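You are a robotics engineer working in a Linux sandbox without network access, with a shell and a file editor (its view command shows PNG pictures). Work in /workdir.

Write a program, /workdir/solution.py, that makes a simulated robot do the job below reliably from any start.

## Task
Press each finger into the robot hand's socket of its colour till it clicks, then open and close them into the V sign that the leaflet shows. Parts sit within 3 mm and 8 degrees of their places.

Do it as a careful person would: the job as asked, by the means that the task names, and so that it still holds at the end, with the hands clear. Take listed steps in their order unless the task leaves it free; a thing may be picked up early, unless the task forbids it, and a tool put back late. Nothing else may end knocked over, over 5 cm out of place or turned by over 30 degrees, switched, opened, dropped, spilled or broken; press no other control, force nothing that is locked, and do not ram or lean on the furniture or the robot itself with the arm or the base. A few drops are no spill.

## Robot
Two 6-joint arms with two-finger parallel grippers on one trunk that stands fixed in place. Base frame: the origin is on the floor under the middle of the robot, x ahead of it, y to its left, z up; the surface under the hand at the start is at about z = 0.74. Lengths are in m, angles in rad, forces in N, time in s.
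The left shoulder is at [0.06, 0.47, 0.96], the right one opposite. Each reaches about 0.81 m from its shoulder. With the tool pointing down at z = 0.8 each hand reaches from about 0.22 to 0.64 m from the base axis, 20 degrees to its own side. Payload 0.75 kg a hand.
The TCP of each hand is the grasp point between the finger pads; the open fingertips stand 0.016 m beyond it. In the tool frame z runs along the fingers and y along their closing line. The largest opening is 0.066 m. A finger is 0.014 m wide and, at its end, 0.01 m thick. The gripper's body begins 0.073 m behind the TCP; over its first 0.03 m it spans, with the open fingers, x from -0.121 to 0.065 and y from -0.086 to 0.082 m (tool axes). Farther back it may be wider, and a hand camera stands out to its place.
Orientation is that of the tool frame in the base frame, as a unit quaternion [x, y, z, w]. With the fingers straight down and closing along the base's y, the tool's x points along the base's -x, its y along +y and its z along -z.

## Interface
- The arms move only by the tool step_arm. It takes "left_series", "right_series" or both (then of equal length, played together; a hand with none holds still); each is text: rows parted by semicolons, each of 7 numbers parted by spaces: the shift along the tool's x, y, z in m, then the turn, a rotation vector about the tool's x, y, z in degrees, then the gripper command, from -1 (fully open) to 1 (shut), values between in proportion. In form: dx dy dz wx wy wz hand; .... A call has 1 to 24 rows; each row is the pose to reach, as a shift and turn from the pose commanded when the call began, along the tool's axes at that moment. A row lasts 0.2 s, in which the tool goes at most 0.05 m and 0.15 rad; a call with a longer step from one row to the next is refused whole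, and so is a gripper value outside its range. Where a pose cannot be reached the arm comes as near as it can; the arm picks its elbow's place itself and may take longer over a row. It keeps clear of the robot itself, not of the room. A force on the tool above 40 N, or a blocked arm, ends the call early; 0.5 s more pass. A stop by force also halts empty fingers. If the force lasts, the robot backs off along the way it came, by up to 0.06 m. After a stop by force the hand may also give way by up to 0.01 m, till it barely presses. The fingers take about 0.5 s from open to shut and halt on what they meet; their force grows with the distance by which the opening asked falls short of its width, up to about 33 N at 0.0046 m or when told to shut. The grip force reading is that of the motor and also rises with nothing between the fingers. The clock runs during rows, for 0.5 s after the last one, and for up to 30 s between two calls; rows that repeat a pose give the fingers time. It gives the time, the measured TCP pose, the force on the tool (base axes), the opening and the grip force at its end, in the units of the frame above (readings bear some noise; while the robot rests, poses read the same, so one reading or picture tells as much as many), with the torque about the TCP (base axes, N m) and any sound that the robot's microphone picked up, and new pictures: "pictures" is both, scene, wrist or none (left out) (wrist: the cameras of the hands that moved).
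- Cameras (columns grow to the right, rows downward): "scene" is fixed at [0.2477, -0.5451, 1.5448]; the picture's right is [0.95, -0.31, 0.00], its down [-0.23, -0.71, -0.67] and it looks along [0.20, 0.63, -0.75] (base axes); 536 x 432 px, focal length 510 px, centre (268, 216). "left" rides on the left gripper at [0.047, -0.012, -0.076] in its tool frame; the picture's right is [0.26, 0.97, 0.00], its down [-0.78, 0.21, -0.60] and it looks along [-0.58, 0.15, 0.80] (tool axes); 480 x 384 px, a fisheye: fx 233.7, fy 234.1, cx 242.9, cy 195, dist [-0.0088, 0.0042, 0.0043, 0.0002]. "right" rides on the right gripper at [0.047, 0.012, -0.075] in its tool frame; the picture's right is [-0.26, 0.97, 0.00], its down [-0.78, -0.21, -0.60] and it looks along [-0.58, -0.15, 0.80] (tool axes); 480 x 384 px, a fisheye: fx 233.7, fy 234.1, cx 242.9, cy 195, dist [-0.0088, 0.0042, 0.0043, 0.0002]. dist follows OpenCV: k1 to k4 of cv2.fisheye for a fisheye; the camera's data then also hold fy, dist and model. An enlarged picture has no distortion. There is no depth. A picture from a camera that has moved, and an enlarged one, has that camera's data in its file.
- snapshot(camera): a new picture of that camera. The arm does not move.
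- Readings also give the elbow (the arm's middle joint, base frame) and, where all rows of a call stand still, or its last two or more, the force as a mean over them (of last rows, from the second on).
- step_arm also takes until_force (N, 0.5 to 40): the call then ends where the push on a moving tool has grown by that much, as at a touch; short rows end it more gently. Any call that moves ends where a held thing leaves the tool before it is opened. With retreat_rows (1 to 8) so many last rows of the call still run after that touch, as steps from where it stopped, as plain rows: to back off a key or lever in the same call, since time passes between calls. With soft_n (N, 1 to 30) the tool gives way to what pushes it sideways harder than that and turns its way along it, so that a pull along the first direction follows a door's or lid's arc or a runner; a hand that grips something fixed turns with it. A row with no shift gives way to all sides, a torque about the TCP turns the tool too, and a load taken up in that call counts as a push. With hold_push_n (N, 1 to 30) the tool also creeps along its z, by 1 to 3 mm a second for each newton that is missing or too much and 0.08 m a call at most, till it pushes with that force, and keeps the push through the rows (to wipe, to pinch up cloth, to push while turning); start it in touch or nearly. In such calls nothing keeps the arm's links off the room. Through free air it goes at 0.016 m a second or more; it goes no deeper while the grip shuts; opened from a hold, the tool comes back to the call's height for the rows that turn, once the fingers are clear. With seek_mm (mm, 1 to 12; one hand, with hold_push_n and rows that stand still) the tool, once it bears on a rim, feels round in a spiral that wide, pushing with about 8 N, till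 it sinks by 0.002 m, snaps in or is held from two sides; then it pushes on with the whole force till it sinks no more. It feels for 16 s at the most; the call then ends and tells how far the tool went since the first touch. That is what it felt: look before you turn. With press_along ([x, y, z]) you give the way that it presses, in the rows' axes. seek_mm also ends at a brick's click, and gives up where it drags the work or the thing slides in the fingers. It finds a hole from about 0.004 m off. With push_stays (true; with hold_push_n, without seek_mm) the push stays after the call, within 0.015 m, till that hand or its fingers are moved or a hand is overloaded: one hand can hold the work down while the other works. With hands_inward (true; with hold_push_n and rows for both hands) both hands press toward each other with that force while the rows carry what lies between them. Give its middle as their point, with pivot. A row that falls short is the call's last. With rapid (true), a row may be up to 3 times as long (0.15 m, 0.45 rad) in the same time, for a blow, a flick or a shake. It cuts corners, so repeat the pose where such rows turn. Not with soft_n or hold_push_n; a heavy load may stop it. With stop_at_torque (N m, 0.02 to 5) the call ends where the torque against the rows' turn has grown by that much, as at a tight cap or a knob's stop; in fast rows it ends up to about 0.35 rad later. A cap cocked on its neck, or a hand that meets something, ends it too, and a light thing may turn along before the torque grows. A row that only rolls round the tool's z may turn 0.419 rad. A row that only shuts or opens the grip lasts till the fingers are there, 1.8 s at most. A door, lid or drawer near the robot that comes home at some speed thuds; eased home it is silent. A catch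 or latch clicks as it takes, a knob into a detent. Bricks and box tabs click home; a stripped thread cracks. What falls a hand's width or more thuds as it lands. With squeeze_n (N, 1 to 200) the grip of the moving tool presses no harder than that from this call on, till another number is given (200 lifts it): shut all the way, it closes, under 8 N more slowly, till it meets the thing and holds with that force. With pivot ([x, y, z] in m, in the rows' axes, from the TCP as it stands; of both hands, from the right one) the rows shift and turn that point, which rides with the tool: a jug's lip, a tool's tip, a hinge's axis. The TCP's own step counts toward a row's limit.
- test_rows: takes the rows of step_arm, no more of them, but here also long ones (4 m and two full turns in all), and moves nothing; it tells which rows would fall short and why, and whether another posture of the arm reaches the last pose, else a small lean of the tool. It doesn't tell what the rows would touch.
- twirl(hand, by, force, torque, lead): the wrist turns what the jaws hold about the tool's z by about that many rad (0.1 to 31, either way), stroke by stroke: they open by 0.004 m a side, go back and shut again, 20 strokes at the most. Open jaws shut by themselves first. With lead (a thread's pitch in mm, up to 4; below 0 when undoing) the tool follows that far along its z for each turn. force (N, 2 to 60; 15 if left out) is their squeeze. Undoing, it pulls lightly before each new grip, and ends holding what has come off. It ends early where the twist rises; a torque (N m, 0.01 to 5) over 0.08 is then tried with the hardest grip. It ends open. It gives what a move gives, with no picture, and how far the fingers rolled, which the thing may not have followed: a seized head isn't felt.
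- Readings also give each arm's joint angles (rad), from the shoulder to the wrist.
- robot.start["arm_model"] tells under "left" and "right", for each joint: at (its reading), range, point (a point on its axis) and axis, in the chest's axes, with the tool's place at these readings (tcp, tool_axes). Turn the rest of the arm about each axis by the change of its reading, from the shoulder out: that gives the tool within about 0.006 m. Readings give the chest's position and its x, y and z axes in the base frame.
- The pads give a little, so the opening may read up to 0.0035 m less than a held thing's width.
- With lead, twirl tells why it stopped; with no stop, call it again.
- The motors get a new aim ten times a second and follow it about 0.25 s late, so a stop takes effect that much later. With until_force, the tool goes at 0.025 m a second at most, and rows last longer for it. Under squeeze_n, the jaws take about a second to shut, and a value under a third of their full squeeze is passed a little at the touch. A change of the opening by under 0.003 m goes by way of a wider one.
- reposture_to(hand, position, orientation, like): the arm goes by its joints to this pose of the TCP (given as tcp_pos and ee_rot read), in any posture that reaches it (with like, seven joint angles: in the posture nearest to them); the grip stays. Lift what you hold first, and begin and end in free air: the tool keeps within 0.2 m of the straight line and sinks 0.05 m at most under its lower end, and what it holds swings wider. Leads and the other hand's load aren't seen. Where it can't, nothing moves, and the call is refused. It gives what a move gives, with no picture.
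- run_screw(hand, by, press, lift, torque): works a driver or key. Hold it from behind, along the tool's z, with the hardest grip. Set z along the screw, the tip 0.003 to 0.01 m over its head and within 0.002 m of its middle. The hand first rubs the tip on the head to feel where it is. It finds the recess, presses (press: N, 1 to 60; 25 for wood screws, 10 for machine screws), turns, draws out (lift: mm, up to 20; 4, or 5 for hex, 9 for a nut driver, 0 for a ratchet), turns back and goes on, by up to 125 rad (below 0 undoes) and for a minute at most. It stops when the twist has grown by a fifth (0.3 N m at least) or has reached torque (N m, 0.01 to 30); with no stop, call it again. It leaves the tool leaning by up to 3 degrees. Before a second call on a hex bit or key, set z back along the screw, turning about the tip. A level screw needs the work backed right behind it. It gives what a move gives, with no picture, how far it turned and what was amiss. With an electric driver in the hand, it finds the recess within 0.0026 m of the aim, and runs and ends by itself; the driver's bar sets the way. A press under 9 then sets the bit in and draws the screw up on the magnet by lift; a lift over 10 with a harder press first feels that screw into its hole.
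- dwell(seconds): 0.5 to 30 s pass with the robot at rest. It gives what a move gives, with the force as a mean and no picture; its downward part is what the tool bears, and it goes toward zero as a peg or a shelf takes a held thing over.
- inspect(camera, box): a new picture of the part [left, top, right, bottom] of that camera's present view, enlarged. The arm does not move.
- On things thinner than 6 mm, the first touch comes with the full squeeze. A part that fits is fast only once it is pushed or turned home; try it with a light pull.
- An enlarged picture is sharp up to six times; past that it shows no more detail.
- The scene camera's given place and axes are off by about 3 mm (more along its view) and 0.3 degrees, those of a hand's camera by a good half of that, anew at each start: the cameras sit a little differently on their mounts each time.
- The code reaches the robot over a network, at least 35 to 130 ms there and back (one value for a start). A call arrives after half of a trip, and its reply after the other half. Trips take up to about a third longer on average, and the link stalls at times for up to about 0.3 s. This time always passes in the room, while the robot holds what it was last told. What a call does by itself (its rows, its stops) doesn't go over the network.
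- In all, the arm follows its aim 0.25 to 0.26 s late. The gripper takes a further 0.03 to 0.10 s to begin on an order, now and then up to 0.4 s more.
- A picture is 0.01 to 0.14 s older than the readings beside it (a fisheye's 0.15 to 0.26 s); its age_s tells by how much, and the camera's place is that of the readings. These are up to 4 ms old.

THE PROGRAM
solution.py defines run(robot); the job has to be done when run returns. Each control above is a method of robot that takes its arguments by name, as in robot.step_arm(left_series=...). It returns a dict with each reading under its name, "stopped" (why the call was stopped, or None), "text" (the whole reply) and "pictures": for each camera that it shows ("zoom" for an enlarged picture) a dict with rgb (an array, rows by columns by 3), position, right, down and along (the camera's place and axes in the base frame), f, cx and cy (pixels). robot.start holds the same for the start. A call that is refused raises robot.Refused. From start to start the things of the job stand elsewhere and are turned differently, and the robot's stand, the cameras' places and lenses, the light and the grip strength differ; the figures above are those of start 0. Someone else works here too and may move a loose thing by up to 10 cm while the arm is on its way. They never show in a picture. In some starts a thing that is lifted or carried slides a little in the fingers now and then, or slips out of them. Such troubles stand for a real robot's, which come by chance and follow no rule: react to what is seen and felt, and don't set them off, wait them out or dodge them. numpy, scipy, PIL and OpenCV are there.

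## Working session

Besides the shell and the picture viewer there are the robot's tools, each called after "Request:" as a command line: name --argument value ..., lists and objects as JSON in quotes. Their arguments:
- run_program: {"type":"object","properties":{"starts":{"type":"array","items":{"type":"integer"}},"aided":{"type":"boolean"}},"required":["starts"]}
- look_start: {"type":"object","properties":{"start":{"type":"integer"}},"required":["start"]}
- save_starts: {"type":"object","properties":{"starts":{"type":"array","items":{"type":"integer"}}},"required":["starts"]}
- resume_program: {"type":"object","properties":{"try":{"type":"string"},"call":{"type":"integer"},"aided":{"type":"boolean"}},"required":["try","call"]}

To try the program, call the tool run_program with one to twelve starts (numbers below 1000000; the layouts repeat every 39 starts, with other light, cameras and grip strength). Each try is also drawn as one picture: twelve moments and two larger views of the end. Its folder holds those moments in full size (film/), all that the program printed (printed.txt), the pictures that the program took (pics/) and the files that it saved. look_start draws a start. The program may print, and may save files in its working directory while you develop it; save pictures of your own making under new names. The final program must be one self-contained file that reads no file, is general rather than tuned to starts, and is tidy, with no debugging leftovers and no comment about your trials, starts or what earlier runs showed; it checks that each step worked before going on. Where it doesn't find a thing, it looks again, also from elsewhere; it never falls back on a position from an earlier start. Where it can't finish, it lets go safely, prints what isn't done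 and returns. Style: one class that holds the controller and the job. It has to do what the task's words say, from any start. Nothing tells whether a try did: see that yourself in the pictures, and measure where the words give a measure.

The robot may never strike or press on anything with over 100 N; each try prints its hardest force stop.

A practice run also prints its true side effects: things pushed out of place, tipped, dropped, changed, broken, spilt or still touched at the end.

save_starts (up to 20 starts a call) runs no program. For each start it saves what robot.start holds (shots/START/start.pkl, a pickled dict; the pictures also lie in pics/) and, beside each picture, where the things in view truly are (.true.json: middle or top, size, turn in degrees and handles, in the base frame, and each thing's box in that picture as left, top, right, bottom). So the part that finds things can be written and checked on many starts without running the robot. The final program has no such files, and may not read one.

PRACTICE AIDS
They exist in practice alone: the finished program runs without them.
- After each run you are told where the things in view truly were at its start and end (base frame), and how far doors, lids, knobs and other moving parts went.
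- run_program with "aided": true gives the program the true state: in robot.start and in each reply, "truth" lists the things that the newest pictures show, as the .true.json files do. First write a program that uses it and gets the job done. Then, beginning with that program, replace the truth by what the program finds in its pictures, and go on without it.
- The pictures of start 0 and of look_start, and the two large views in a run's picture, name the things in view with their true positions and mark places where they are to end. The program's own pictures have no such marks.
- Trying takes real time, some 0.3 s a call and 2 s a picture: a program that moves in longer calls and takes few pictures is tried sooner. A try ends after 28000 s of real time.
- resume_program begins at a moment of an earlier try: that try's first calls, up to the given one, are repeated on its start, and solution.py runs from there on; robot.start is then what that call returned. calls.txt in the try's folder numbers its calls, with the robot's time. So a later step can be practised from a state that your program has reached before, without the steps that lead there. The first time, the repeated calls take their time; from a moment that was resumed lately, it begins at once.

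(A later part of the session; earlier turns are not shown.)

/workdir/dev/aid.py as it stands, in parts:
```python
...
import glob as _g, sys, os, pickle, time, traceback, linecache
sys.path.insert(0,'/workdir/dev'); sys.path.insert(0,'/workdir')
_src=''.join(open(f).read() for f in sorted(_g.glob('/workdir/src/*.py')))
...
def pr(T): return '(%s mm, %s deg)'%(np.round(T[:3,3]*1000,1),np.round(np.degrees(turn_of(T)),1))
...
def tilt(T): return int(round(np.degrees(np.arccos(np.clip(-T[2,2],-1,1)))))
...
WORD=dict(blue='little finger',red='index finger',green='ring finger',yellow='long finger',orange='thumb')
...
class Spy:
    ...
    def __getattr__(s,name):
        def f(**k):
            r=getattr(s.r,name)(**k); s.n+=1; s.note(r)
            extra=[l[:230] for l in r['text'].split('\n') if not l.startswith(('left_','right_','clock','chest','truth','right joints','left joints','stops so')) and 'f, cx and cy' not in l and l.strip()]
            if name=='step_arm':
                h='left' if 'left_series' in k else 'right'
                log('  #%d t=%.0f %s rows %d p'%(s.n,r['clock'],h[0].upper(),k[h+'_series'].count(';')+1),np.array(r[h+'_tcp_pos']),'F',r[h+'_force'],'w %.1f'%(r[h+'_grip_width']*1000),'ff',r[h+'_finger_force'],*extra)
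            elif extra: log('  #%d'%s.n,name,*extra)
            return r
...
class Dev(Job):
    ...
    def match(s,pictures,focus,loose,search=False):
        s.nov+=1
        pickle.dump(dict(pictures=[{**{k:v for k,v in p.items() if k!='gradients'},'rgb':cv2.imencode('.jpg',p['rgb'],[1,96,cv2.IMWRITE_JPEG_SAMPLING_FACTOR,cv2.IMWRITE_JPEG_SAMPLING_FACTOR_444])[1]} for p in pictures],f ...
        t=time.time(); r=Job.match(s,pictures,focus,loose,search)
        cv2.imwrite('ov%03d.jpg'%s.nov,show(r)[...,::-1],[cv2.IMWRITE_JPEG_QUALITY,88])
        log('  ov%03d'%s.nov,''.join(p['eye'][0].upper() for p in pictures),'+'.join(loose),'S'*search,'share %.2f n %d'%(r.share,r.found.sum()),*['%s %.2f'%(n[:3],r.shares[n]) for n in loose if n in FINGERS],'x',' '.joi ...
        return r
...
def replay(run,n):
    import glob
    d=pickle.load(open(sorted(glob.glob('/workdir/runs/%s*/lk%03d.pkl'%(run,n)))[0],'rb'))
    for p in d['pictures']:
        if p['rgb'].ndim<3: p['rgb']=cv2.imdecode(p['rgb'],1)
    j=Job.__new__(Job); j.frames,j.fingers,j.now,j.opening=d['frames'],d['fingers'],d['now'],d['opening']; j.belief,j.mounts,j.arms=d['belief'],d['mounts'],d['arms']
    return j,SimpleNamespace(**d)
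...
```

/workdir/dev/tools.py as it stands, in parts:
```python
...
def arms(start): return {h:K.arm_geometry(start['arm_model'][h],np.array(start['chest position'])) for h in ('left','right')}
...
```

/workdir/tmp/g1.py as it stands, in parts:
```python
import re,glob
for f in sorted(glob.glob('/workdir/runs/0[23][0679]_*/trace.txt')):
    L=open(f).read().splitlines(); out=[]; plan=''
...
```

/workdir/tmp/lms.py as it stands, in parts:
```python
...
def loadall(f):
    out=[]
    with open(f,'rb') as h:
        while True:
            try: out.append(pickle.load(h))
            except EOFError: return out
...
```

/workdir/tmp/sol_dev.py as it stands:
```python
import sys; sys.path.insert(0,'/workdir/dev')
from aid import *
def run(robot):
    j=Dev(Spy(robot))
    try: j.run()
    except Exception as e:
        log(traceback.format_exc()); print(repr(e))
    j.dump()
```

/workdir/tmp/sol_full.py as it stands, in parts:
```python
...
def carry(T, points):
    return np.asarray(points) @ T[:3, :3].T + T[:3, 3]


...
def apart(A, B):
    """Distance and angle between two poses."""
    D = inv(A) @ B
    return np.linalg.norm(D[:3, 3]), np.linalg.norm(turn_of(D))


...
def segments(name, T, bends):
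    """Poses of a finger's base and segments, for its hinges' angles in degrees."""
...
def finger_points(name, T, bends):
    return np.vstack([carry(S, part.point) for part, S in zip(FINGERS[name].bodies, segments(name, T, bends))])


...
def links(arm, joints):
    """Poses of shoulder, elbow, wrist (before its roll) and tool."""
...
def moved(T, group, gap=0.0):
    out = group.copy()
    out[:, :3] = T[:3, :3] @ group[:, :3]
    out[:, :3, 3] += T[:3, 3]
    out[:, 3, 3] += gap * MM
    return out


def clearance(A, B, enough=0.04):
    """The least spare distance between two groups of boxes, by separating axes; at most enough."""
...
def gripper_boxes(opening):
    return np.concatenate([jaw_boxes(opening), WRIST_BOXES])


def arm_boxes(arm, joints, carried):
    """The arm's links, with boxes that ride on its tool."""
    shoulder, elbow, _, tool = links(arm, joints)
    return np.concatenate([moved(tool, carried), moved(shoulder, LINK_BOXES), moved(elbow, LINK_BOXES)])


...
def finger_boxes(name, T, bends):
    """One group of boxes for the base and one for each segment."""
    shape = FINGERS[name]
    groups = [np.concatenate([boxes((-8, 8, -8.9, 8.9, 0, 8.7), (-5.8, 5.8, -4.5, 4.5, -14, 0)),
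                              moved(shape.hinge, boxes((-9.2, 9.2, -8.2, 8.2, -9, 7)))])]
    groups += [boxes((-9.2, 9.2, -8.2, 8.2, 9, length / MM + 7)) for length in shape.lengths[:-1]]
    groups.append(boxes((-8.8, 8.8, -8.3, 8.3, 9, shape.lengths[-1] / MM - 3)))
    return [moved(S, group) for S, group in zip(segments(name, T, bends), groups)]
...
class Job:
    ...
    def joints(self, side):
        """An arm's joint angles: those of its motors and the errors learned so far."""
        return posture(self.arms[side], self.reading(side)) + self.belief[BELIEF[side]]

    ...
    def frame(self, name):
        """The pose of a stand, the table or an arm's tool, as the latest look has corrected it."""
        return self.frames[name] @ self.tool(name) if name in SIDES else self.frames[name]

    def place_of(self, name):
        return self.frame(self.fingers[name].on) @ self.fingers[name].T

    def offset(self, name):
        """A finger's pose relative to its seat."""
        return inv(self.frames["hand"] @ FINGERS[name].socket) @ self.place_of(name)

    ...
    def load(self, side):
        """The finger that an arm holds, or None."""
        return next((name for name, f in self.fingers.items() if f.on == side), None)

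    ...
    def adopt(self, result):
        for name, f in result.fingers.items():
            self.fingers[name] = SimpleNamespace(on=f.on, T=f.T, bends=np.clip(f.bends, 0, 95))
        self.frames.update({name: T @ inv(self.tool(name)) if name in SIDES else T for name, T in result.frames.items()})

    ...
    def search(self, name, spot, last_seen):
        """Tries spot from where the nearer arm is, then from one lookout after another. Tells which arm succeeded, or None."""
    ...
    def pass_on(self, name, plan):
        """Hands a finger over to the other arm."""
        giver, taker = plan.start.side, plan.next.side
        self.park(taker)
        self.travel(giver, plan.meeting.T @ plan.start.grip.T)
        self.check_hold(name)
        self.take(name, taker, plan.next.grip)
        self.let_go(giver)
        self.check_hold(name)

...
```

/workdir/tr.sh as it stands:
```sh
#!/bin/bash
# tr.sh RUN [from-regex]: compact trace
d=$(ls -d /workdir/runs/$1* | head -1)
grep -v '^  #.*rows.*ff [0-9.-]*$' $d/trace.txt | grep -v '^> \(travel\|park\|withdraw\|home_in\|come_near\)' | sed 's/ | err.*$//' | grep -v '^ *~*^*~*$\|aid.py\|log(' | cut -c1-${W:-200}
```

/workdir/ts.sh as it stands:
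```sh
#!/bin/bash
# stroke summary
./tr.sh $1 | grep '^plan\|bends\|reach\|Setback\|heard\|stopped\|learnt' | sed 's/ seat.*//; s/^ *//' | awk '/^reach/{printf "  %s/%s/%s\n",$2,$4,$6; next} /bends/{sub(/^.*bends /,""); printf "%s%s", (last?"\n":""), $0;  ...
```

View /workdir/tmp/v.png

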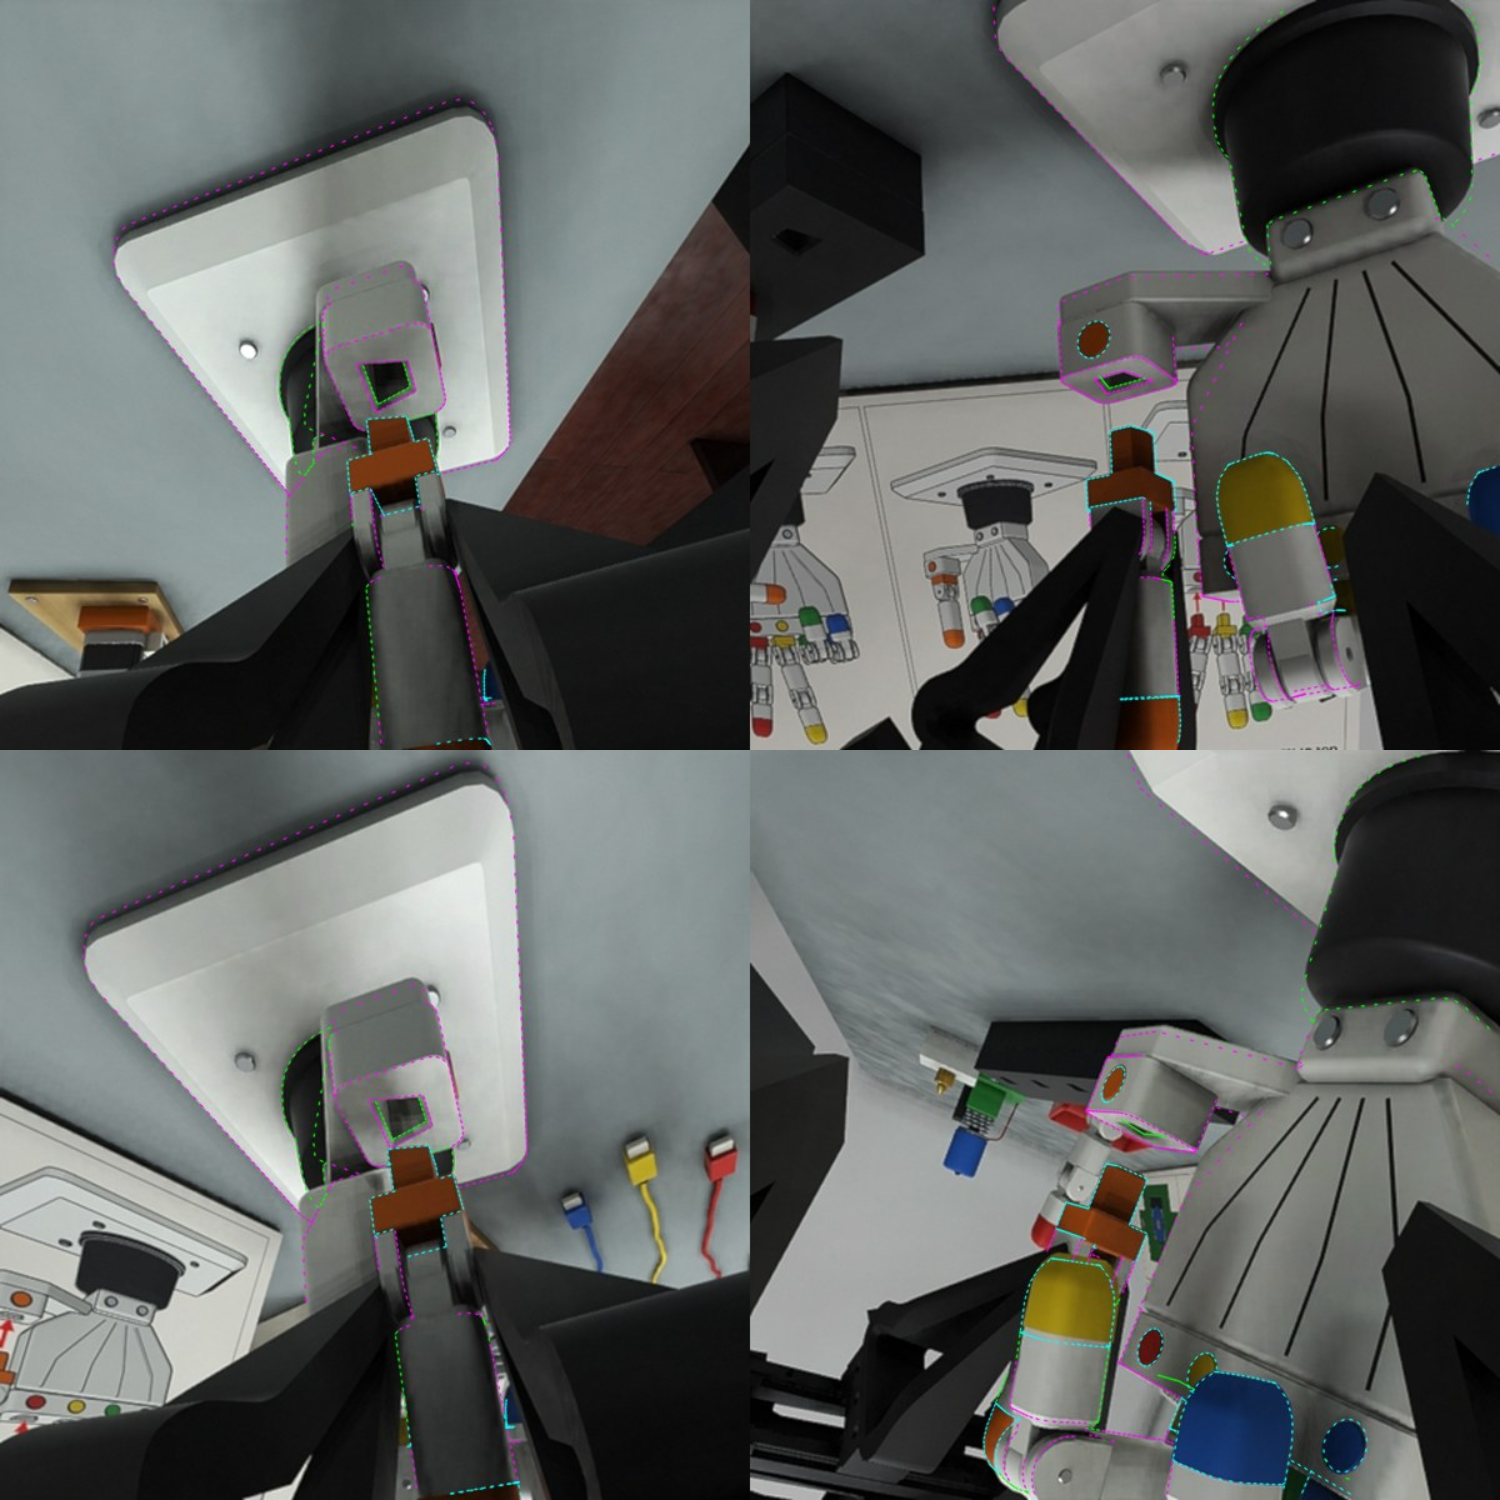

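```bash
cd /workdir; cat > tmp/t33.py <<'E'
import sys; sys.path.insert(0,'/workdir/dev')
from aid import *
for run,n in (('032_start78',118),('032_start95',135),('032_start112',147),('032_start112',180)):
    j,d=replay(run,n); r=j.match(d.pictures,d.focus,d.loose); j.adopt(r)
    T=j.frame('right'); H=j.frames['hand']
    print(run,n,'tool in hand',pr(inv(H)@T),'q',j.joints('right').round(2))
    G=arm_boxes(j.arms['right'],j.joints('right'),gripper_boxes(HELD))
    for name,f in j.fingers.items():
        if f.on=='hand':
            B=np.concatenate(finger_boxes(name,j.place_of(name),f.bends))
            c=[clearance(G[i:i+1],B,0.1)+G[i,3,3] for i in range(len(G))]; i=np.argmin(c)
            tip=finger_points(name,j.place_of(name),f.bends); k=tip[:,2].argmax()
            print('  ',name,'box',i,'gap %.1f'%(c[i]*1000),'top in tool',(carry(inv(T),tip[k])/MM).round())
    c=[clearance(G[i:i+1],moved(H,HAND_BOXES),0.1) for i in range(len(G))]; print('   hand',np.argmin(c),min(c))
    L=arm_boxes(j.arms['left'],j.joints('left'),gripper_boxes(WIDE)); print('   other arm',clearance(G,L,0.3))
E
OMP_NUM_THREADS=1 python tmp/t33.py
cat > solution.py <<'E'
import cv2
def run(robot):
    for cam in ('scene','left'):
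        cv2.imwrite('w_%s.png'%cam,robot.snapshot(camera=cam)['pictures'][cam]['rgb'][...,::-1])
    cv2.imwrite('w_zoom.png',robot.inspect(camera='scene',box=[130,40,330,240])['pictures']['zoom']['rgb'][...,::-1])
    print(robot.start['right_force'],robot.start['right_tcp_pos'])
E
```

```text
032_start78 118 tool in hand ([ 64.  -23.7  -4.2] mm, [-173.2   -0.1   46.7] deg) q [ 0.79  0.81  0.97  0.53  1.23 -1.41]
   blue box 0 gap 74.9 top in tool [-96.   9.  18.]
   green box 19 gap 26.7 top in tool [-123.  -26.  -49.]
   yellow box 0 gap 27.8 top in tool [-55.  20.  -7.]
   hand 8 0.0031377702807980296
   other arm 0.05767603711009597
032_start95 135 tool in hand ([ 63.4 -23.2  -5. ] mm, [174.1   0.3 -45.4] deg) q [ 0.79  0.87  0.84  0.5   1.32 -1.41]
   blue box 0 gap 74.2 top in tool [-96.  10.  16.]
   green box 19 gap 23.5 top in tool [-122.  -25.  -52.]
   yellow box 0 gap 27.4 top in tool [-54.  21.  -8.]
   hand 8 0.0026769597005866204
   other arm 0.09353283465851261
032_start112 147 tool in hand ([ 64.8 -25.2   4.5] mm, [-169.8    0.7   59.4] deg) q [ 1.04  0.83  0.95  0.19  0.7  -0.3 ]
   blue box 8 gap 75.0 top in tool [-89.  10.  38.]
   green box 19 gap 51.5 top in tool [-124.  -26.  -24.]
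   yellow box 0 gap 28.1 top in tool [-52.  20.   7.]
   hand 8 0.002315167291963447
   other arm 0.07787432000233087
032_start112 180 tool in hand ([ 64.9 -24.6  -5.6] mm, [170.2  -0.3 -57.8] deg) q [ 1.03  0.87  0.9   0.22  0.73 -0.34]
   blue box 0 gap 74.3 top in tool [-96.  10.  28.]
   green box 19 gap 41.3 top in tool [-130.  -26.  -34.]
   yellow box 0 gap 27.3 top in tool [-58.  21.  -2.]
   hand 8 0.002594109959146833
   other arm 0.07817804041192561
```

Request:
resume_program --try "032_start78" --call 347

```text
start 78: the program ran to its end; ended at 642 s after 3 calls; force stops 0; side effects: wh thumb is still touched; wh thumb link1 is still touched; picture: runs/033_start78/film.png
truly, at the start (base frame, m): printed robot hand middle [0.438, 0.141, 0.818], turned -3.0 degrees; printed index finger middle [0.45, -0.131, 0.78], turned -56.0 degrees; printed long finger middle [0.526, -0.245, 0.78], turned -56.0 degrees; printed ring finger middle [0.501, -0.207, 0.78], turned -56.0 degrees; printed little finger middle [0.423, -0.093, 0.78], turned -56.0 degrees; printed thumb middle [0.475, -0.169, 0.78], turned -56.0 degrees; index finger tip middle [0.456, -0.14, 0.85], turned to 0.0 degrees (shut 0.0, open 95.0); index finger link middle [0.452, -0.134, 0.814], turned to 0.0 degrees (shut 0.0, open 95.0); little finger link middle [0.409, -0.102, 0.795], turned to 85.0 degrees (shut 0.0, open 95.0); ring finger tip middle [0.497, -0.201, 0.852], turned to 0.0 degrees (shut 0.0, open 95.0); little finger tip middle [0.394, -0.114, 0.782], turned to 85.0 degrees (shut 0.0, open 95.0); thumb tip middle [0.475, -0.169, 0.82], turned to 0.0 degrees (shut 0.0, open 95.0); ring finger link middle [0.5, -0.205, 0.814], turned to 0.0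 degrees (shut 0.0, open 95.0); finger holder middle [0.482, -0.164, 0.758], turned -56.0 degrees; long finger link middle [0.507, -0.258, 0.795], turned to 85.0 degrees (shut 0.0, open 95.0); green plug middle [0.341, 0.335, 0.746], turned 180.0 degrees
truly, at the end (base frame, m): printed robot hand middle [0.406, 0.072, 0.818], turned -63.0 degrees; printed index finger middle [0.448, -0.13, 0.78], turned -57.0 degrees; printed long finger middle [0.411, 0.063, 0.9], turned -64.0 degrees; printed ring finger middle [0.4, 0.084, 0.9], turned -64.0 degrees; printed little finger middle [0.389, 0.106, 0.9], turned -63.0 degrees; printed thumb middle [0.413, 0.006, 0.838], turned -63.0 degrees; thumb tip middle [0.413, 0.006, 0.878], turned to 0.2 degrees (shut 0.0, open 95.0); long finger tip middle [0.368, 0.04, 0.9], turned to 85.0 degrees (shut 0.0, open 95.0); long finger link middle [0.39, 0.053, 0.916], turned to 84.5 degrees (shut 0.0, open 95.0); little finger tip middle [0.358, 0.088, 0.903], turned to 85.0 degrees (shut 0.0, open 95.0); ring finger link middle [0.399, 0.086, 0.935], turned to 0.0 degrees (shut 0.0, open 95.0); little finger link middle [0.374, 0.098, 0.915], turned to 86.6 degrees (shut 0.0, open 95.0); ring finger tip middle [0.397, 0.091, 0.972], turned to 0.4 degrees (shut 0.0, open 95.0); index finger tip middle [0.455, -0.14, 0.85], turned to 0.0 degrees (shut 0.0, open 95.0); index finger link middle [0.45, -0.133, 0.814], turned to 0.0 degrees (shut 0.0, open 95.0); finger holder middle [0.48, -0.164, 0.758], turned -57.0 degrees
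truly, parts that move: index finger tip turns from 0 (shut) to 95 (open) degrees: 0 at the start, 0 to 0 on the way, 0 at the end; index finger link turns from 0 (shut) to 95 (open) degrees: 0 at the start, 0 to 0 on the way, 0 at the end; little finger link turns from 0 (shut) to 95 (open) degrees: 85 at the start, 85 to 90.3 on the way, 86.6 at the end; ring finger tip turns from 0 (shut) to 95 (open) degrees: 0 at the start, 0 to 0.4 on the way, 0.4 at the end; little finger tip turns from 0 (shut) to 95 (open) degrees: 85 at the start, 85 to 85.1 on the way, 85 at the end; thumb tip turns from 0 (shut) to 95 (open) degrees: 0 at the start, 0 to 0.2 on the way, 0.2 at the end; ring finger link turns from 0 (shut) to 95 (open) degrees: 0 at the start, 0 to 5.6 on the way, 0 at the end; long finger link turns from 0 (shut) to 95 (open) degrees: 85 at the start, 84.2 to 89.1 on the way, 84.5 at the end
[-3.2, -5.0, 8.7] [0.4101, 0.0122, 0.8601]
```

```bash
cd /workdir; cp tmp/sol_dev.py solution.py; cat > tmp/t34.py <<'E'
import sys; sys.path.insert(0,'/workdir/dev')
from aid import *
import glob,re
for run in sorted(glob.glob('runs/02[3-9]*')+glob.glob('runs/03[02]*')):
    try: L=open(run+'/trace.txt').read().split('\n')
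    except: continue
    ovs=[int(re.match(r'  ov(\d+)',l).group(1)) for l in L if re.match(r'  ov\d+ RL|  ov\d+ LR',l) and 'hand+orange+' in l]
    rows=[]
    for n in ovs:
        try: j,d=replay(run[5:],n)
        except Exception as e: continue
        side=j.fingers['orange'].on
        if side not in SIDES: continue
        T=inv(j.frames['hand'])@j.frame(side); h=j.offset('orange')[2,3]/MM
        if np.linalg.norm(T[:3,3])>0.2: continue
        pts=lambda xs: carry(T,np.array([[x,y,16] for x in xs for y in (-19,-9,9,19)])*MM)/MM
        a,b=pts((-3.3,11.7)),pts((-7,7))
        a,b=a[a[:,1]>-14],b[b[:,1]>-14]
        if not len(a): continue
        k=a[:,0].argmin()
        rows.append((n,h,a[k,0],b[:,0].min(),a[k,2],j.now[side+'_force'][2]))
    if rows:
        print(run[5:],'tilt',tilt(T),'camera','out' if T[0,0]>0 else 'in','| h, x_vis, x_ctr, z, Fz:',' '.join('[%.0f %.1f %.1f %.0f F%.0f]'%r[1:] for r in rows[::max(1,len(rows)//7)]))
E
OMP_NUM_THREADS=1 timeout 560 python tmp/t34.py
```

```text
027_start12 tilt 40 camera out | h, x_vis, x_ctr, z, Fz: [18 45.4 45.4 21 F3] [18 45.4 45.4 21 F3] [11 45.2 45.2 14 F1] [11 45.2 45.2 14 F1] [7 44.4 44.4 10 F4] [2 43.9 43.9 5 F11]Traceback (most recent call last):
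  File "/workdir/tmp/t34.py", line 21, in <module>
    rows.append((n,h,a[k,0],b[:,0].min(),a[k,2],j.now[side+'_force'][2]))
                            ~~~~~~~~~~^^
    return umr_minimum(a, axis, None, out, keepdims, initial, where)
ValueError: zero-size array to reduction operation minimum which has no identity
```

```bash
cd /workdir; sed -i 's/if not len(a): continue/if not len(a) or not len(b): continue/' tmp/t34.py; OMP_NUM_THREADS=1 timeout 560 python tmp/t34.py; grep -n 'JAW_MIDDLE' -r src | cut -c1-140
```

```text
027_start12 tilt 40 camera out | h, x_vis, x_ctr, z, Fz: [18 45.4 45.4 21 F3] [18 45.4 45.4 21 F3] [11 45.2 45.2 14 F1] [11 45.2 45.2 14 F1] [7 44.4 44.4 10 F4] [2 43.9 43.9 5 F11]
027_start40 tilt 71 camera out | h, x_vis, x_ctr, z, Fz: [19 45.0 45.0 28 F2] [14 43.0 43.0 23 F3] [22 44.8 44.7 32 F-5] [17 45.4 45.4 27 F2] [13 45.3 45.3 22 F2]
027_start52 tilt 70 camera in | h, x_vis, x_ctr, z, Fz: [18 44.6 44.6 30 F-1] [21 44.3 44.4 33 F-4] [21 44.3 44.4 33 F-4]
027_start59 tilt 40 camera in | h, x_vis, x_ctr, z, Fz: [24 47.3 47.3 28 F1] [24 47.3 47.3 28 F1] [20 44.3 44.3 24 F0] [20 44.3 44.3 24 F0] [20 44.7 44.7 24 F-0] [20 44.7 44.7 24 F-0] [17 46.0 46.0 20 F2] [17 46.0 46.0 20 F2] [6 45.4 45.5 10 F3] [6 45.4 45.5 10 F3] [2 44.7 44.7 6 F5] [2 44.7 44.7 6 F5]
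027_start63 tilt 80 camera out | h, x_vis, x_ctr, z, Fz: [29 54.9 54.3 12 F2] [21 55.7 55.0 4 F2] [18 54.3 53.6 1 F-4] [13 54.5 53.8 -4 F6] [8 55.4 54.7 -10 F1] [3 55.9 55.3 -15 F2] [1 55.0 54.4 -16 F9]
029_start21 tilt 51 camera out | h, x_vis, x_ctr, z, Fz: [13 45.3 45.3 20 F2] [12 45.7 45.7 19 F6]
030_start54 tilt 41 camera out | h, x_vis, x_ctr, z, Fz: [25 73.5 45.4 31 F1] [18 44.4 44.4 24 F2] [17 44.9 44.9 22 F1] [15 43.0 43.0 21 F6] [20 44.8 44.8 26 F-4] [15 45.2 45.1 21 F2] [8 45.8 45.8 13 F1] [1 43.8 43.7 6 F12]
030_start56 tilt 41 camera in | h, x_vis, x_ctr, z, Fz: [22 51.4 55.0 28 F1] [22 51.4 55.0 28 F1] [24 53.4 56.9 30 F-1] [24 53.4 56.9 30 F-1] [18 52.9 56.5 24 F1] [18 52.9 56.5 24 F1] [12 53.7 57.2 18 F2] [12 53.7 57.2 18 F2] [4 53.6 57.2 10 F2] [4 53.6 57.2 10 F2] [2 53.6 57.2 8 F10] [2 53.6 57.2 8 F10]
030_start57 tilt 6 camera in | h, x_vis, x_ctr, z, Fz: [30 56.6 61.3 29 F0] [21 56.7 61.4 20 F-3] [18 56.3 61.0 17 F0] [13 56.7 61.4 12 F0] [7 56.9 61.5 7 F2] [2 57.9 62.6 2 F-2] [2 57.9 62.6 2 F-2] [1 58.0 62.7 1 F13]
030_start69 tilt 41 camera in | h, x_vis, x_ctr, z, Fz: [23 55.2 58.8 -0 F1] [18 54.0 57.6 -5 F0] [14 52.0 55.6 -9 F2] [21 53.7 57.3 -2 F-3] [22 52.4 55.9 -1 F-0] [21 52.8 56.4 -2 F0] [17 53.8 57.4 -6 F-2] [13 53.4 56.9 -10 F3] [5 52.9 56.4 -18 F1] [2 52.4 56.0 -22 F10]
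030_start77 tilt 31 camera in | h, x_vis, x_ctr, z, Fz: [18 44.2 44.2 22 F2] [16 44.6 44.6 19 F-2] [4 44.9 44.9 8 F2] [1 44.7 44.7 4 F14]
032_start108 tilt 71 camera out | h, x_vis, x_ctr, z, Fz: [27 54.5 53.2 -11 F2] [27 54.5 53.2 -11 F2] [21 53.6 52.3 -17 F2] [18 53.4 52.1 -21 F-2] [18 53.4 52.1 -21 F-2] [13 53.7 52.5 -25 F3] [13 53.7 52.5 -25 F3] [6 54.5 53.3 -32 F4] [6 54.5 53.3 -32 F4] [0 54.7 53.5 -38 F10]
032_start112 tilt 38 camera out | h, x_vis, x_ctr, z, Fz: [38 51.8 48.9 -6 F10] [38 52.3 49.5 -6 F12] [26 53.2 50.2 -16 F4] [26 52.4 49.5 -17 F14] [25 54.1 51.1 -17 F2] [17 53.3 50.4 -25 F-2] [13 53.2 50.2 -29 F2] [11 53.1 50.1 -32 F2] [5 52.9 50.0 -37 F6] [1 53.2 50.3 -41 F6]
032_start78 tilt 30 camera out | h, x_vis, x_ctr, z, Fz: [29 53.2 50.0 -16 F7] [24 53.3 50.1 -22 F0] [17 53.9 50.7 -29 F2] [18 53.2 50.0 -28 F-0] [21 54.4 51.2 -24 F-2] [16 53.1 49.8 -30 F-1] [10 53.2 50.0 -36 F3] [5 53.9 50.7 -41 F2] [1 53.3 50.1 -44 F13]
032_start85 tilt 40 camera in | h, x_vis, x_ctr, z, Fz: [25 53.2 56.8 -0 F1] [25 53.2 56.8 -0 F1] [19 52.6 56.2 -6 F1] [19 52.6 56.2 -6 F1] [17 53.0 56.6 -8 F1] [11 52.4 56.0 -13 F2] [11 52.4 56.0 -13 F2] [4 52.8 56.5 -21 F2] [1 52.5 56.1 -24 F10]
032_start95 tilt 29 camera out | h, x_vis, x_ctr, z, Fz: [28 52.1 48.9 -18 F6] [28 52.7 49.5 -17 F39] [24 53.7 50.5 -22 F2] [20 52.3 49.1 -26 F3] [20 54.1 50.9 -25 F-2] [15 53.1 49.9 -31 F1] [9 52.8 49.5 -37 F3] [5 52.8 49.6 -41 F3] [2 53.1 49.8 -44 F6]
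032_start97 tilt 70 camera in | h, x_vis, x_ctr, z, Fz: [29 50.0 51.6 -8 F3] [20 54.0 55.6 -16 F2] [18 53.7 55.2 -18 F3] [14 51.8 53.4 -22 F5] [12 51.5 53.0 -24 F14] [3 52.7 54.3 -34 F5] [1 52.8 54.4 -35 F10]
src/g_grips.py:6:BITE = inv(JAW_MIDDLE) @ shift(z=-8 * MM)
src/g_grips.py:113:                     for ys in ((-10, 10), (33, 43), (-43, -33))]) * MM + JAW_MIDDLE[:3, 3]
src/c_models.py:83:JAW_MIDDLE = shift(x=4.2 * MM)
src/c_models.py:90:    return [(shape, T @ JAW_MIDDLE @ spin(Z, turn) @ shift(y=opening / 2)) for turn in (0, 180)]
```

```bash
cd /workdir; cat > tmp/t35.py <<'E'
import sys; sys.path.insert(0,'/workdir/dev')
from aid import *
import glob,re
for run in sorted(glob.glob('runs/02[7-9]*')+glob.glob('runs/03[02]*')):
    try: L=open(run+'/trace.txt').read().split('\n')
    except: continue
    plan=None; last=None; out={}
    for i,l in enumerate(L):
        if l.startswith('plan '): plan=l if 'push' in l else None
        m=re.match(r'  ov(\d+)',l)
        if m: last=int(m.group(1))
        if plan and l.strip().startswith('reach'):
            name=plan.split()[1]; part=int(re.search(r'push(\d)',plan).group(1))
            try: j,d=replay(run[5:],last)
            except Exception: continue
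            if name not in d.loose: continue
            side=d.pictures[0]['eye']; tr=[d.truth.get(WORD[name]+x,{}).get('now') for x in(' link',' tip')][-len(FINGERS[name].lengths):]
            if None in tr: continue
            S=segments(name,j.frames['hand']@FINGERS[name].socket,tr)[part]; T=inv(S)@j.frame(side)
            sense=-1 if name in('yellow','red') else 1
            n=T[1,:3]*sense; w=j.now[side+'_grip_width']/2/MM
            def gap(x0,x1):
                P=np.array([[x,s*(w+y),z] for x in np.linspace(x0,x1,8) for y in np.linspace(0,10,6) for z in np.linspace(0,16,9) for s in(1,-1)])
                Q=carry(T,P*MM)/MM; Lg=FINGERS[name].lengths[part-1]/MM
                q=np.abs(Q-[0,0,Lg/2+3])-[8.8-4.7,8.3-4.7,Lg/2-3-4.7]
                return (np.linalg.norm(np.maximum(q,0),axis=1)+np.minimum(q.max(1),0)-4.7).min()
            out.setdefault(plan[5:40],[]).append((n[0],gap(-3.3,11.7),gap(-7,7)))
    for k,v in out.items():
        v=np.array(v)
        if len(v)>2: print(run[9:],k.split()[0][:2],k.split(']')[1][5:],'nx %.2f  vis %.1f  ctr %.1f'%tuple(np.median(v,0)))
E
OMP_NUM_THREADS=1 timeout 560 python tmp/t35.py > tmp/o1.txt; awk '{print $(NF-4),$(NF-2),$NF,$2}' tmp/o1.txt | sort -n | column -c 160
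```

```text
bash: column: command not found
```

```bash
cd /workdir; awk '{print $(NF-4),$(NF-2),$NF,$2}' tmp/o1.txt | sort -n | paste - - - - -
```

```text
-0.89 -3.7 0.4 gr	-0.87 -2.8 1.3 ye	-0.79 -3.3 0.1 or	-0.75 -2.2 1.2 gr	-0.58 -1.5 0.8 or
-0.57 -0.3 2.4 gr	-0.57 -7.7 -4.7 ye	-0.54 -2.1 0.5 gr	-0.51 -1.2 0.5 gr	-0.51 -1.9 -0.4 gr
-0.49 -2.0 -0.3 gr	-0.48 -0.6 1.1 gr	-0.48 -1.9 0.1 ye	-0.46 -0.8 0.8 gr	-0.46 0.2 2.3 or
-0.45 -1.4 1.0 or	-0.44 -1.6 0.3 or	-0.41 -1.2 0.4 gr	-0.40 -1.0 0.8 gr	-0.40 -1.4 0.4 gr
-0.40 -1.4 0.6 gr	-0.40 0.3 1.9 gr	-0.36 -1.6 -0.0 ye	-0.36 1.0 2.6 gr	-0.35 -1.6 0.1 gr
-0.30 -0.9 0.5 gr	-0.21 -0.1 0.3 or	-0.13 0.4 0.6 or	-0.08 0.6 0.9 ye	-0.07 0.3 0.5 ye
-0.06 0.5 0.6 ye	-0.03 0.9 0.9 ye	-0.02 -0.4 -0.2 ye	-0.01 0.8 0.3 gr	-0.01 3.6 2.7 or
0.01 1.0 0.3 or	0.03 -0.7 -0.7 ye	0.04 -0.0 -0.0 ye	0.04 -0.1 -0.1 ye	0.05 -0.3 -0.3 ye
0.05 2.6 2.4 gr	0.06 0.3 0.2 ye	0.16 2.0 1.5 or	0.26 2.3 1.4 or	0.35 1.1 0.8 gr
0.36 1.4 0.5 or	0.38 1.2 -0.3 gr	0.42 2.2 1.7 gr	0.42 2.3 2.0 gr	0.47 2.3 2.1 gr
0.47 2.4 1.1 or	0.51 3.4 1.2 or	0.55 1.6 -0.3 ye	0.58 2.2 -0.1 or	0.60 2.0 -0.2 gr
0.61 2.5 0.5 or	0.61 2.7 2.0 gr	0.62 1.4 -1.2 gr	0.64 2.1 -0.2 gr	0.66 0.4 -1.6 gr
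0.66 1.4 -1.2 ye	0.67 1.4 -1.3 gr	0.67 2.0 0.8 gr	0.76 1.6 -1.1 gr	0.82 2.4 -1.0 gr
```

```bash
cd /workdir; cat > tmp/t36.py <<'E'
exec(open('/workdir/tmp/lms.py').read().split('for run in')[0])
run='runs/032_start78'
S=loadall(run+'/sends.pkl'); d0=pickle.load(open(sorted(glob.glob(run+'/st*.pkl'))[-1],'rb'))[0]
for s in S:
    if 355<=s[6]<=355:
        arm=d0['arms'][s[0]]; print(s[6],s[0],'q0',s[1].round(3),'l0',s[2].round(3),'\n aim0',s[3][0].round(3),'aimN',s[3][-1].round(3),'\n q1',s[4].round(3),s[5])
        P=[links(arm,a)[-1] for a in [s[1]+s[2],*s[3]]]; print(np.array([apart(a,b) for a,b in zip(P,P[1:])]).T.round(3))
E
python tmp/t36.py; grep -n '#355' -A22 runs/032_start78/trace.txt | grep -v File | cut -c1-200 | tail -12; ./ts.sh 032_start112 | tail -22 | cut -c1-200;  ./ts.sh 032_start95 | grep -A14 'plan green \[' | tail -18 | cut -c1-200
```

```text
355 left q0 [ 1.427  0.512  1.557 -0.892  1.125  1.504] l0 [-0.001 -0.004 -0.005  0.001 -0.    -0.002] 
 aim0 [ 1.431  0.497  1.56  -0.9    1.131  1.391] aimN [ 1.475  0.447  1.602 -1.04   1.211 -0.728] 
 q1 [ 1.476  0.477  1.599 -1.034  1.213 -0.727] [0.4, -7.0, -2.6]
[[0.005 0.006 0.006 0.004 0.001 0.001 0.001 0.001 0.001 0.001 0.001 0.001 0.001 0.001 0.001 0.001 0.001 0.001 0.001 0.001 0.   ]
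 [0.117 0.11  0.11  0.113 0.117 0.117 0.117 0.117 0.117 0.117 0.117 0.117 0.117 0.117 0.117 0.117 0.117 0.117 0.117 0.117 0.   ]]
355 left q0 [ 1.476  0.477  1.599 -1.034  1.213 -0.727] l0 [ 0.002 -0.04   0.001 -0.001  0.002 -0.002] 
 aim0 [ 1.478  0.485  1.604 -1.047  1.215 -0.839] aimN [ 1.506  0.43   1.631 -1.136  1.265 -2.178] 
 q1 [ 1.476  0.477  1.599 -1.034  1.213 -0.727] [0.4, -7.0, -2.6]
[[0.021 0.006 0.006 0.006 0.005 0.001 0.001 0.001 0.001 0.001 0.001 0.001 0.001 0.   ]
 [0.159 0.108 0.108 0.108 0.11  0.116 0.116 0.116 0.116 0.116 0.116 0.116 0.116 0.   ]]
619-> regroup [call 355]
620-> withdraw left [call 355]
621-  #356 t=665 L rows 2 p [0.2628 0.0176 0.9252] F [1.5, -7.4, -3.1] w 65.6 ff 0.0
622-> withdraw right [call 356]
623-> take_stock hand [call 356]
624-> revisit left hand [call 356]
625-> park right [call 356]
626-> travel left [call 356]
627-  #357 t=670 L rows 14 p [0.2637 0.0229 0.9385] F [1.2, -6.7, -3.0] w 65.6 ff 0.0
628-> recognise left hand [call 357]
629-  ov119 L hand S share 0.76 n 1905 x -0.0 -0.0 -0.5 1.6 -1.0 0.5 | err 0.1 0.1 0.1 0.3 0.2 0.3 1.5s
630-  ov120 L hand S share 0.27 n 657 x -0.1 -0.1 0.1 2.9 -0.3 -1.1 | err 0.2 0.3 0.4 0.5 0.3 0.5 1.4s
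plan green [30. 88.] 1.7 L t20@-160w push1 86,87 2s
learnt left [ 0. 0. -0. 0.4 -0.4 -3.7] hand [ 431.5 184.6 -107.9] [([0.431, 0.185], -107.0)]
[31.6 87.8] [30.1, 87.6] ; [31.5 86.2] [30.1, 87.6] ; [31. 85.9] [30.1, 87.6] ; [38. 86.4] [37.2, 87.6] ; 9.0/4.4/31.5
[55. 86.8] [54.4, 87.6] ; 9.0/2.4/20.4
[68.6 87. ] [67.6, 87.6] ; 9.0/2.6/11.6
[81. 86.9] [80.7, 87.6] ; 6.7/1.2/3.5
[85.1 86.9] [85.1, 87.6] ; 2.5/1.1/0.9
[85. 86.7] [85.7, 87.6] ; 
plan orange [0.] 2.8 L t45@-40w push1 86 6s
learnt left [ 0. 0.1 -0.1 0.4 -0.4 -3.7] hand [ 432.2 184.3 -107.7] [([0.431, 0.185], -107.0)]
[0.] [None, 0.0] ; [0.] [None, 0.0] ; [0.] [None, 0.0] ; [7.3] [None, 7.1] ; 9.0/3.0/65.3
[19.] [None, 19.3] ; 9.0/2.4/55.6
[32.3] [None, 32.8] ; 9.0/0.4/44.6
[45.] [None, 45.7] ; 9.0/-1.1/34.2
[54.6] [None, 55.6] ; 9.0/0.0/26.3
[62.2] [None, 63.1] ; 9.0/2.8/20.0
[73.6] [None, 85.7] ; 9.0/2.4/10.6
[77.6] [None, 89.6] ; 5.7/4.8/7.4
[80.3] [None, 91.7] ; 2.9/5.4/5.1
[82.5] [None, 93.7] ; 2.1/5.7/3.3
[84.1] [None, 95.0] ; 1.6/5.9/2.0
[82.6] [None, 95.0] ; [88.4 86.4] [88.5, 85.0] ; [0.1 0. ] [0.0, 0.0] ; [86.5] [None, 95.0] ; [86.2 86. ] [86.1, 87.6] ; [0. 0.5] [0.0, 0.7] ; 
[44. 68.6] [41.3, 72.1] ; [43.8 70.3] [41.3, 72.1] ; [44.3 69.6] [41.3, 72.1] ; [36.3 80. ] [34.9, 80.3] ; 5.7/0.2/4.0
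[31.7 85.6] [30.7, 85.4] ; 2.5/-0.2/1.0
[30.9 86.1] [30.5, 85.7] ; 
plan green [31. 86.] 1.7 L t20@-160w push1 86,86 4s
learnt left [ 0.5 0.3 -0.4 -0.3 -2.5 -1.6] hand [401. 81.6 -61.2] [([0.393, 0.083], -60.0)]
[31. 87.6] [30.5, 85.7] ; [30.4 86.7] [30.5, 85.7] ; [30. 91.9] [30.5, 85.7] ; [41.3 90.5] [36.7, 85.8] ; 9.0/1.7/29.3
[53.5 88.8] [51.2, 85.8] ; 9.0/2.8/21.4
[63.2 87.4] [71.7, 85.8] ; 9.0/5.4/15.1
[74.5 86. ] [82.6, 85.8] ; 6.8/4.9/7.8
[85.2 85.4] [89.4, 85.8] ; 4.1/2.1/0.9
[88.4 85.4] [91.4, 85.8] ; 
plan orange [0.] 3.3 R t60@-19w push1 86 6s
learnt right [-0.8 0.1 -0.2 0.4 -0.2 -0.9] hand [400.9 81.6 -61.3] [([0.393, 0.083], -60.0)]
[0.] [None, 0.4] ; [0.] [None, 0.4] ; [0.] [None, 0.4] ; [7.1] [None, 7.6] ; 9.0/3.2/65.4
[20.] [None, 20.2] ; 9.0/1.6/54.8
[33.9] [None, 33.2] ; 9.0/-0.9/43.4
[45.1] [None, 44.0] ; 9.0/-1.2/34.1
[57.2] [None, 55.4] ; 9.0/-2.1/24.1
```

```bash
cd /workdir; W=200 ./tr.sh 032_start112 | tail -52 | grep 'ov\|orange' | cut -c1-210 | tail -24; python - <<'E'
import cv2,glob,numpy as np
f=sorted(glob.glob('runs/032_start112/ov*.jpg')); print(f[-1])
E
```

```text
       orange hand bends [62.2] true [None, 63.1]
  ov379 L hand+orange  share 0.61 n 2082 ora 0.44 x -0.1 -0.3 0.1 -0.5 -0.1 -0.1 0.5
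  ov380 L hand+orange S share 0.63 n 2133 ora 0.50 x -0.0 -0.3 0.1 -0.5 -0.1 -0.1 11.7
       orange hand bends [73.6] true [None, 85.7]
  ov381 L hand+orange  share 0.63 n 2028 ora 0.44 x -0.1 0.0 -0.1 0.1 -0.1 -0.2 -2.9
  ov382 L hand+orange S share 0.66 n 2100 ora 0.53 x -0.1 0.0 -0.1 0.1 -0.1 -0.2 8.0
       orange hand bends [77.6] true [None, 89.6]
  ov383 L hand+orange  share 0.64 n 2005 ora 0.48 x 0.0 -0.0 -0.1 0.2 0.0 0.1 -0.8
  ov384 L hand+orange S share 0.66 n 2065 ora 0.56 x 0.0 -0.0 -0.1 0.2 0.0 0.1 9.8
       orange hand bends [80.3] true [None, 91.7]
  ov385 L hand+orange  share 0.66 n 2045 ora 0.50 x 0.0 0.0 0.0 0.2 -0.0 -0.4 -0.3
  ov386 L hand+orange S share 0.68 n 2128 ora 0.55 x 0.0 0.0 0.0 0.2 -0.0 -0.4 10.1
       orange hand bends [82.5] true [None, 93.7]
  ov387 L hand+orange  share 0.66 n 2051 ora 0.49 x -0.0 0.0 0.1 -0.2 -0.2 0.2 -0.3
  ov388 L hand+orange S share 0.68 n 2124 ora 0.56 x 0.0 0.1 0.1 -0.2 -0.2 0.2 9.9
       orange hand bends [84.1] true [None, 95.0]
  ov389 L hand+orange  share 0.58 n 2078 ora 0.43 x -0.1 0.0 -0.2 0.1 0.0 0.0 -1.6
  ov390 L hand+orange S share 0.58 n 2117 ora 0.49 x 0.0 0.3 0.0 0.1 -0.1 0.4 10.1
       orange hand bends [82.6] true [None, 95.0]
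  ov391 L left+hand S share 0.60 n 1346 x -0.2 -0.1 -0.1 0.7 -0.5 -0.4
  ov392 L left+hand S share 0.60 n 1346 x -0.2 -0.1 -0.1 0.7 -0.5 -0.4
  ov393 R right+hand S share 0.70 n 1366 x -0.3 -0.3 -0.2 -0.2 -0.8 -3.3
  ov394 LR hand+right+blue+red+orange+green+yellow  share 0.72 n 2922 blu 0.75 red 0.81 ora 0.55 gre 0.64 yel 0.79 x -0.1 -0.0 0.1 0.0 -0.2 -0.3 0.1 0.1 0.1 0.4 0.5 1.2 0.1 3.5 0.1 0.6 0.1 -0.7 0.8 3.
       orange hand bends [86.5] true [None, 95.0]
runs/032_start112/ov394.jpg
```

```bash
cd /workdir; python - <<'E'
import cv2,numpy as np
a=np.hstack([cv2.resize(cv2.imread('runs/032_start112/ov%d.jpg'%n),(750,750)) for n in (387,388)])
b=cv2.imread('runs/032_start112/ov394.jpg'); b=cv2.resize(b,(1500,int(b.shape[0]*1500/b.shape[1])))
cv2.imwrite('tmp/v.png',np.vstack([a,b]))
E
```

```text
(no output)
```

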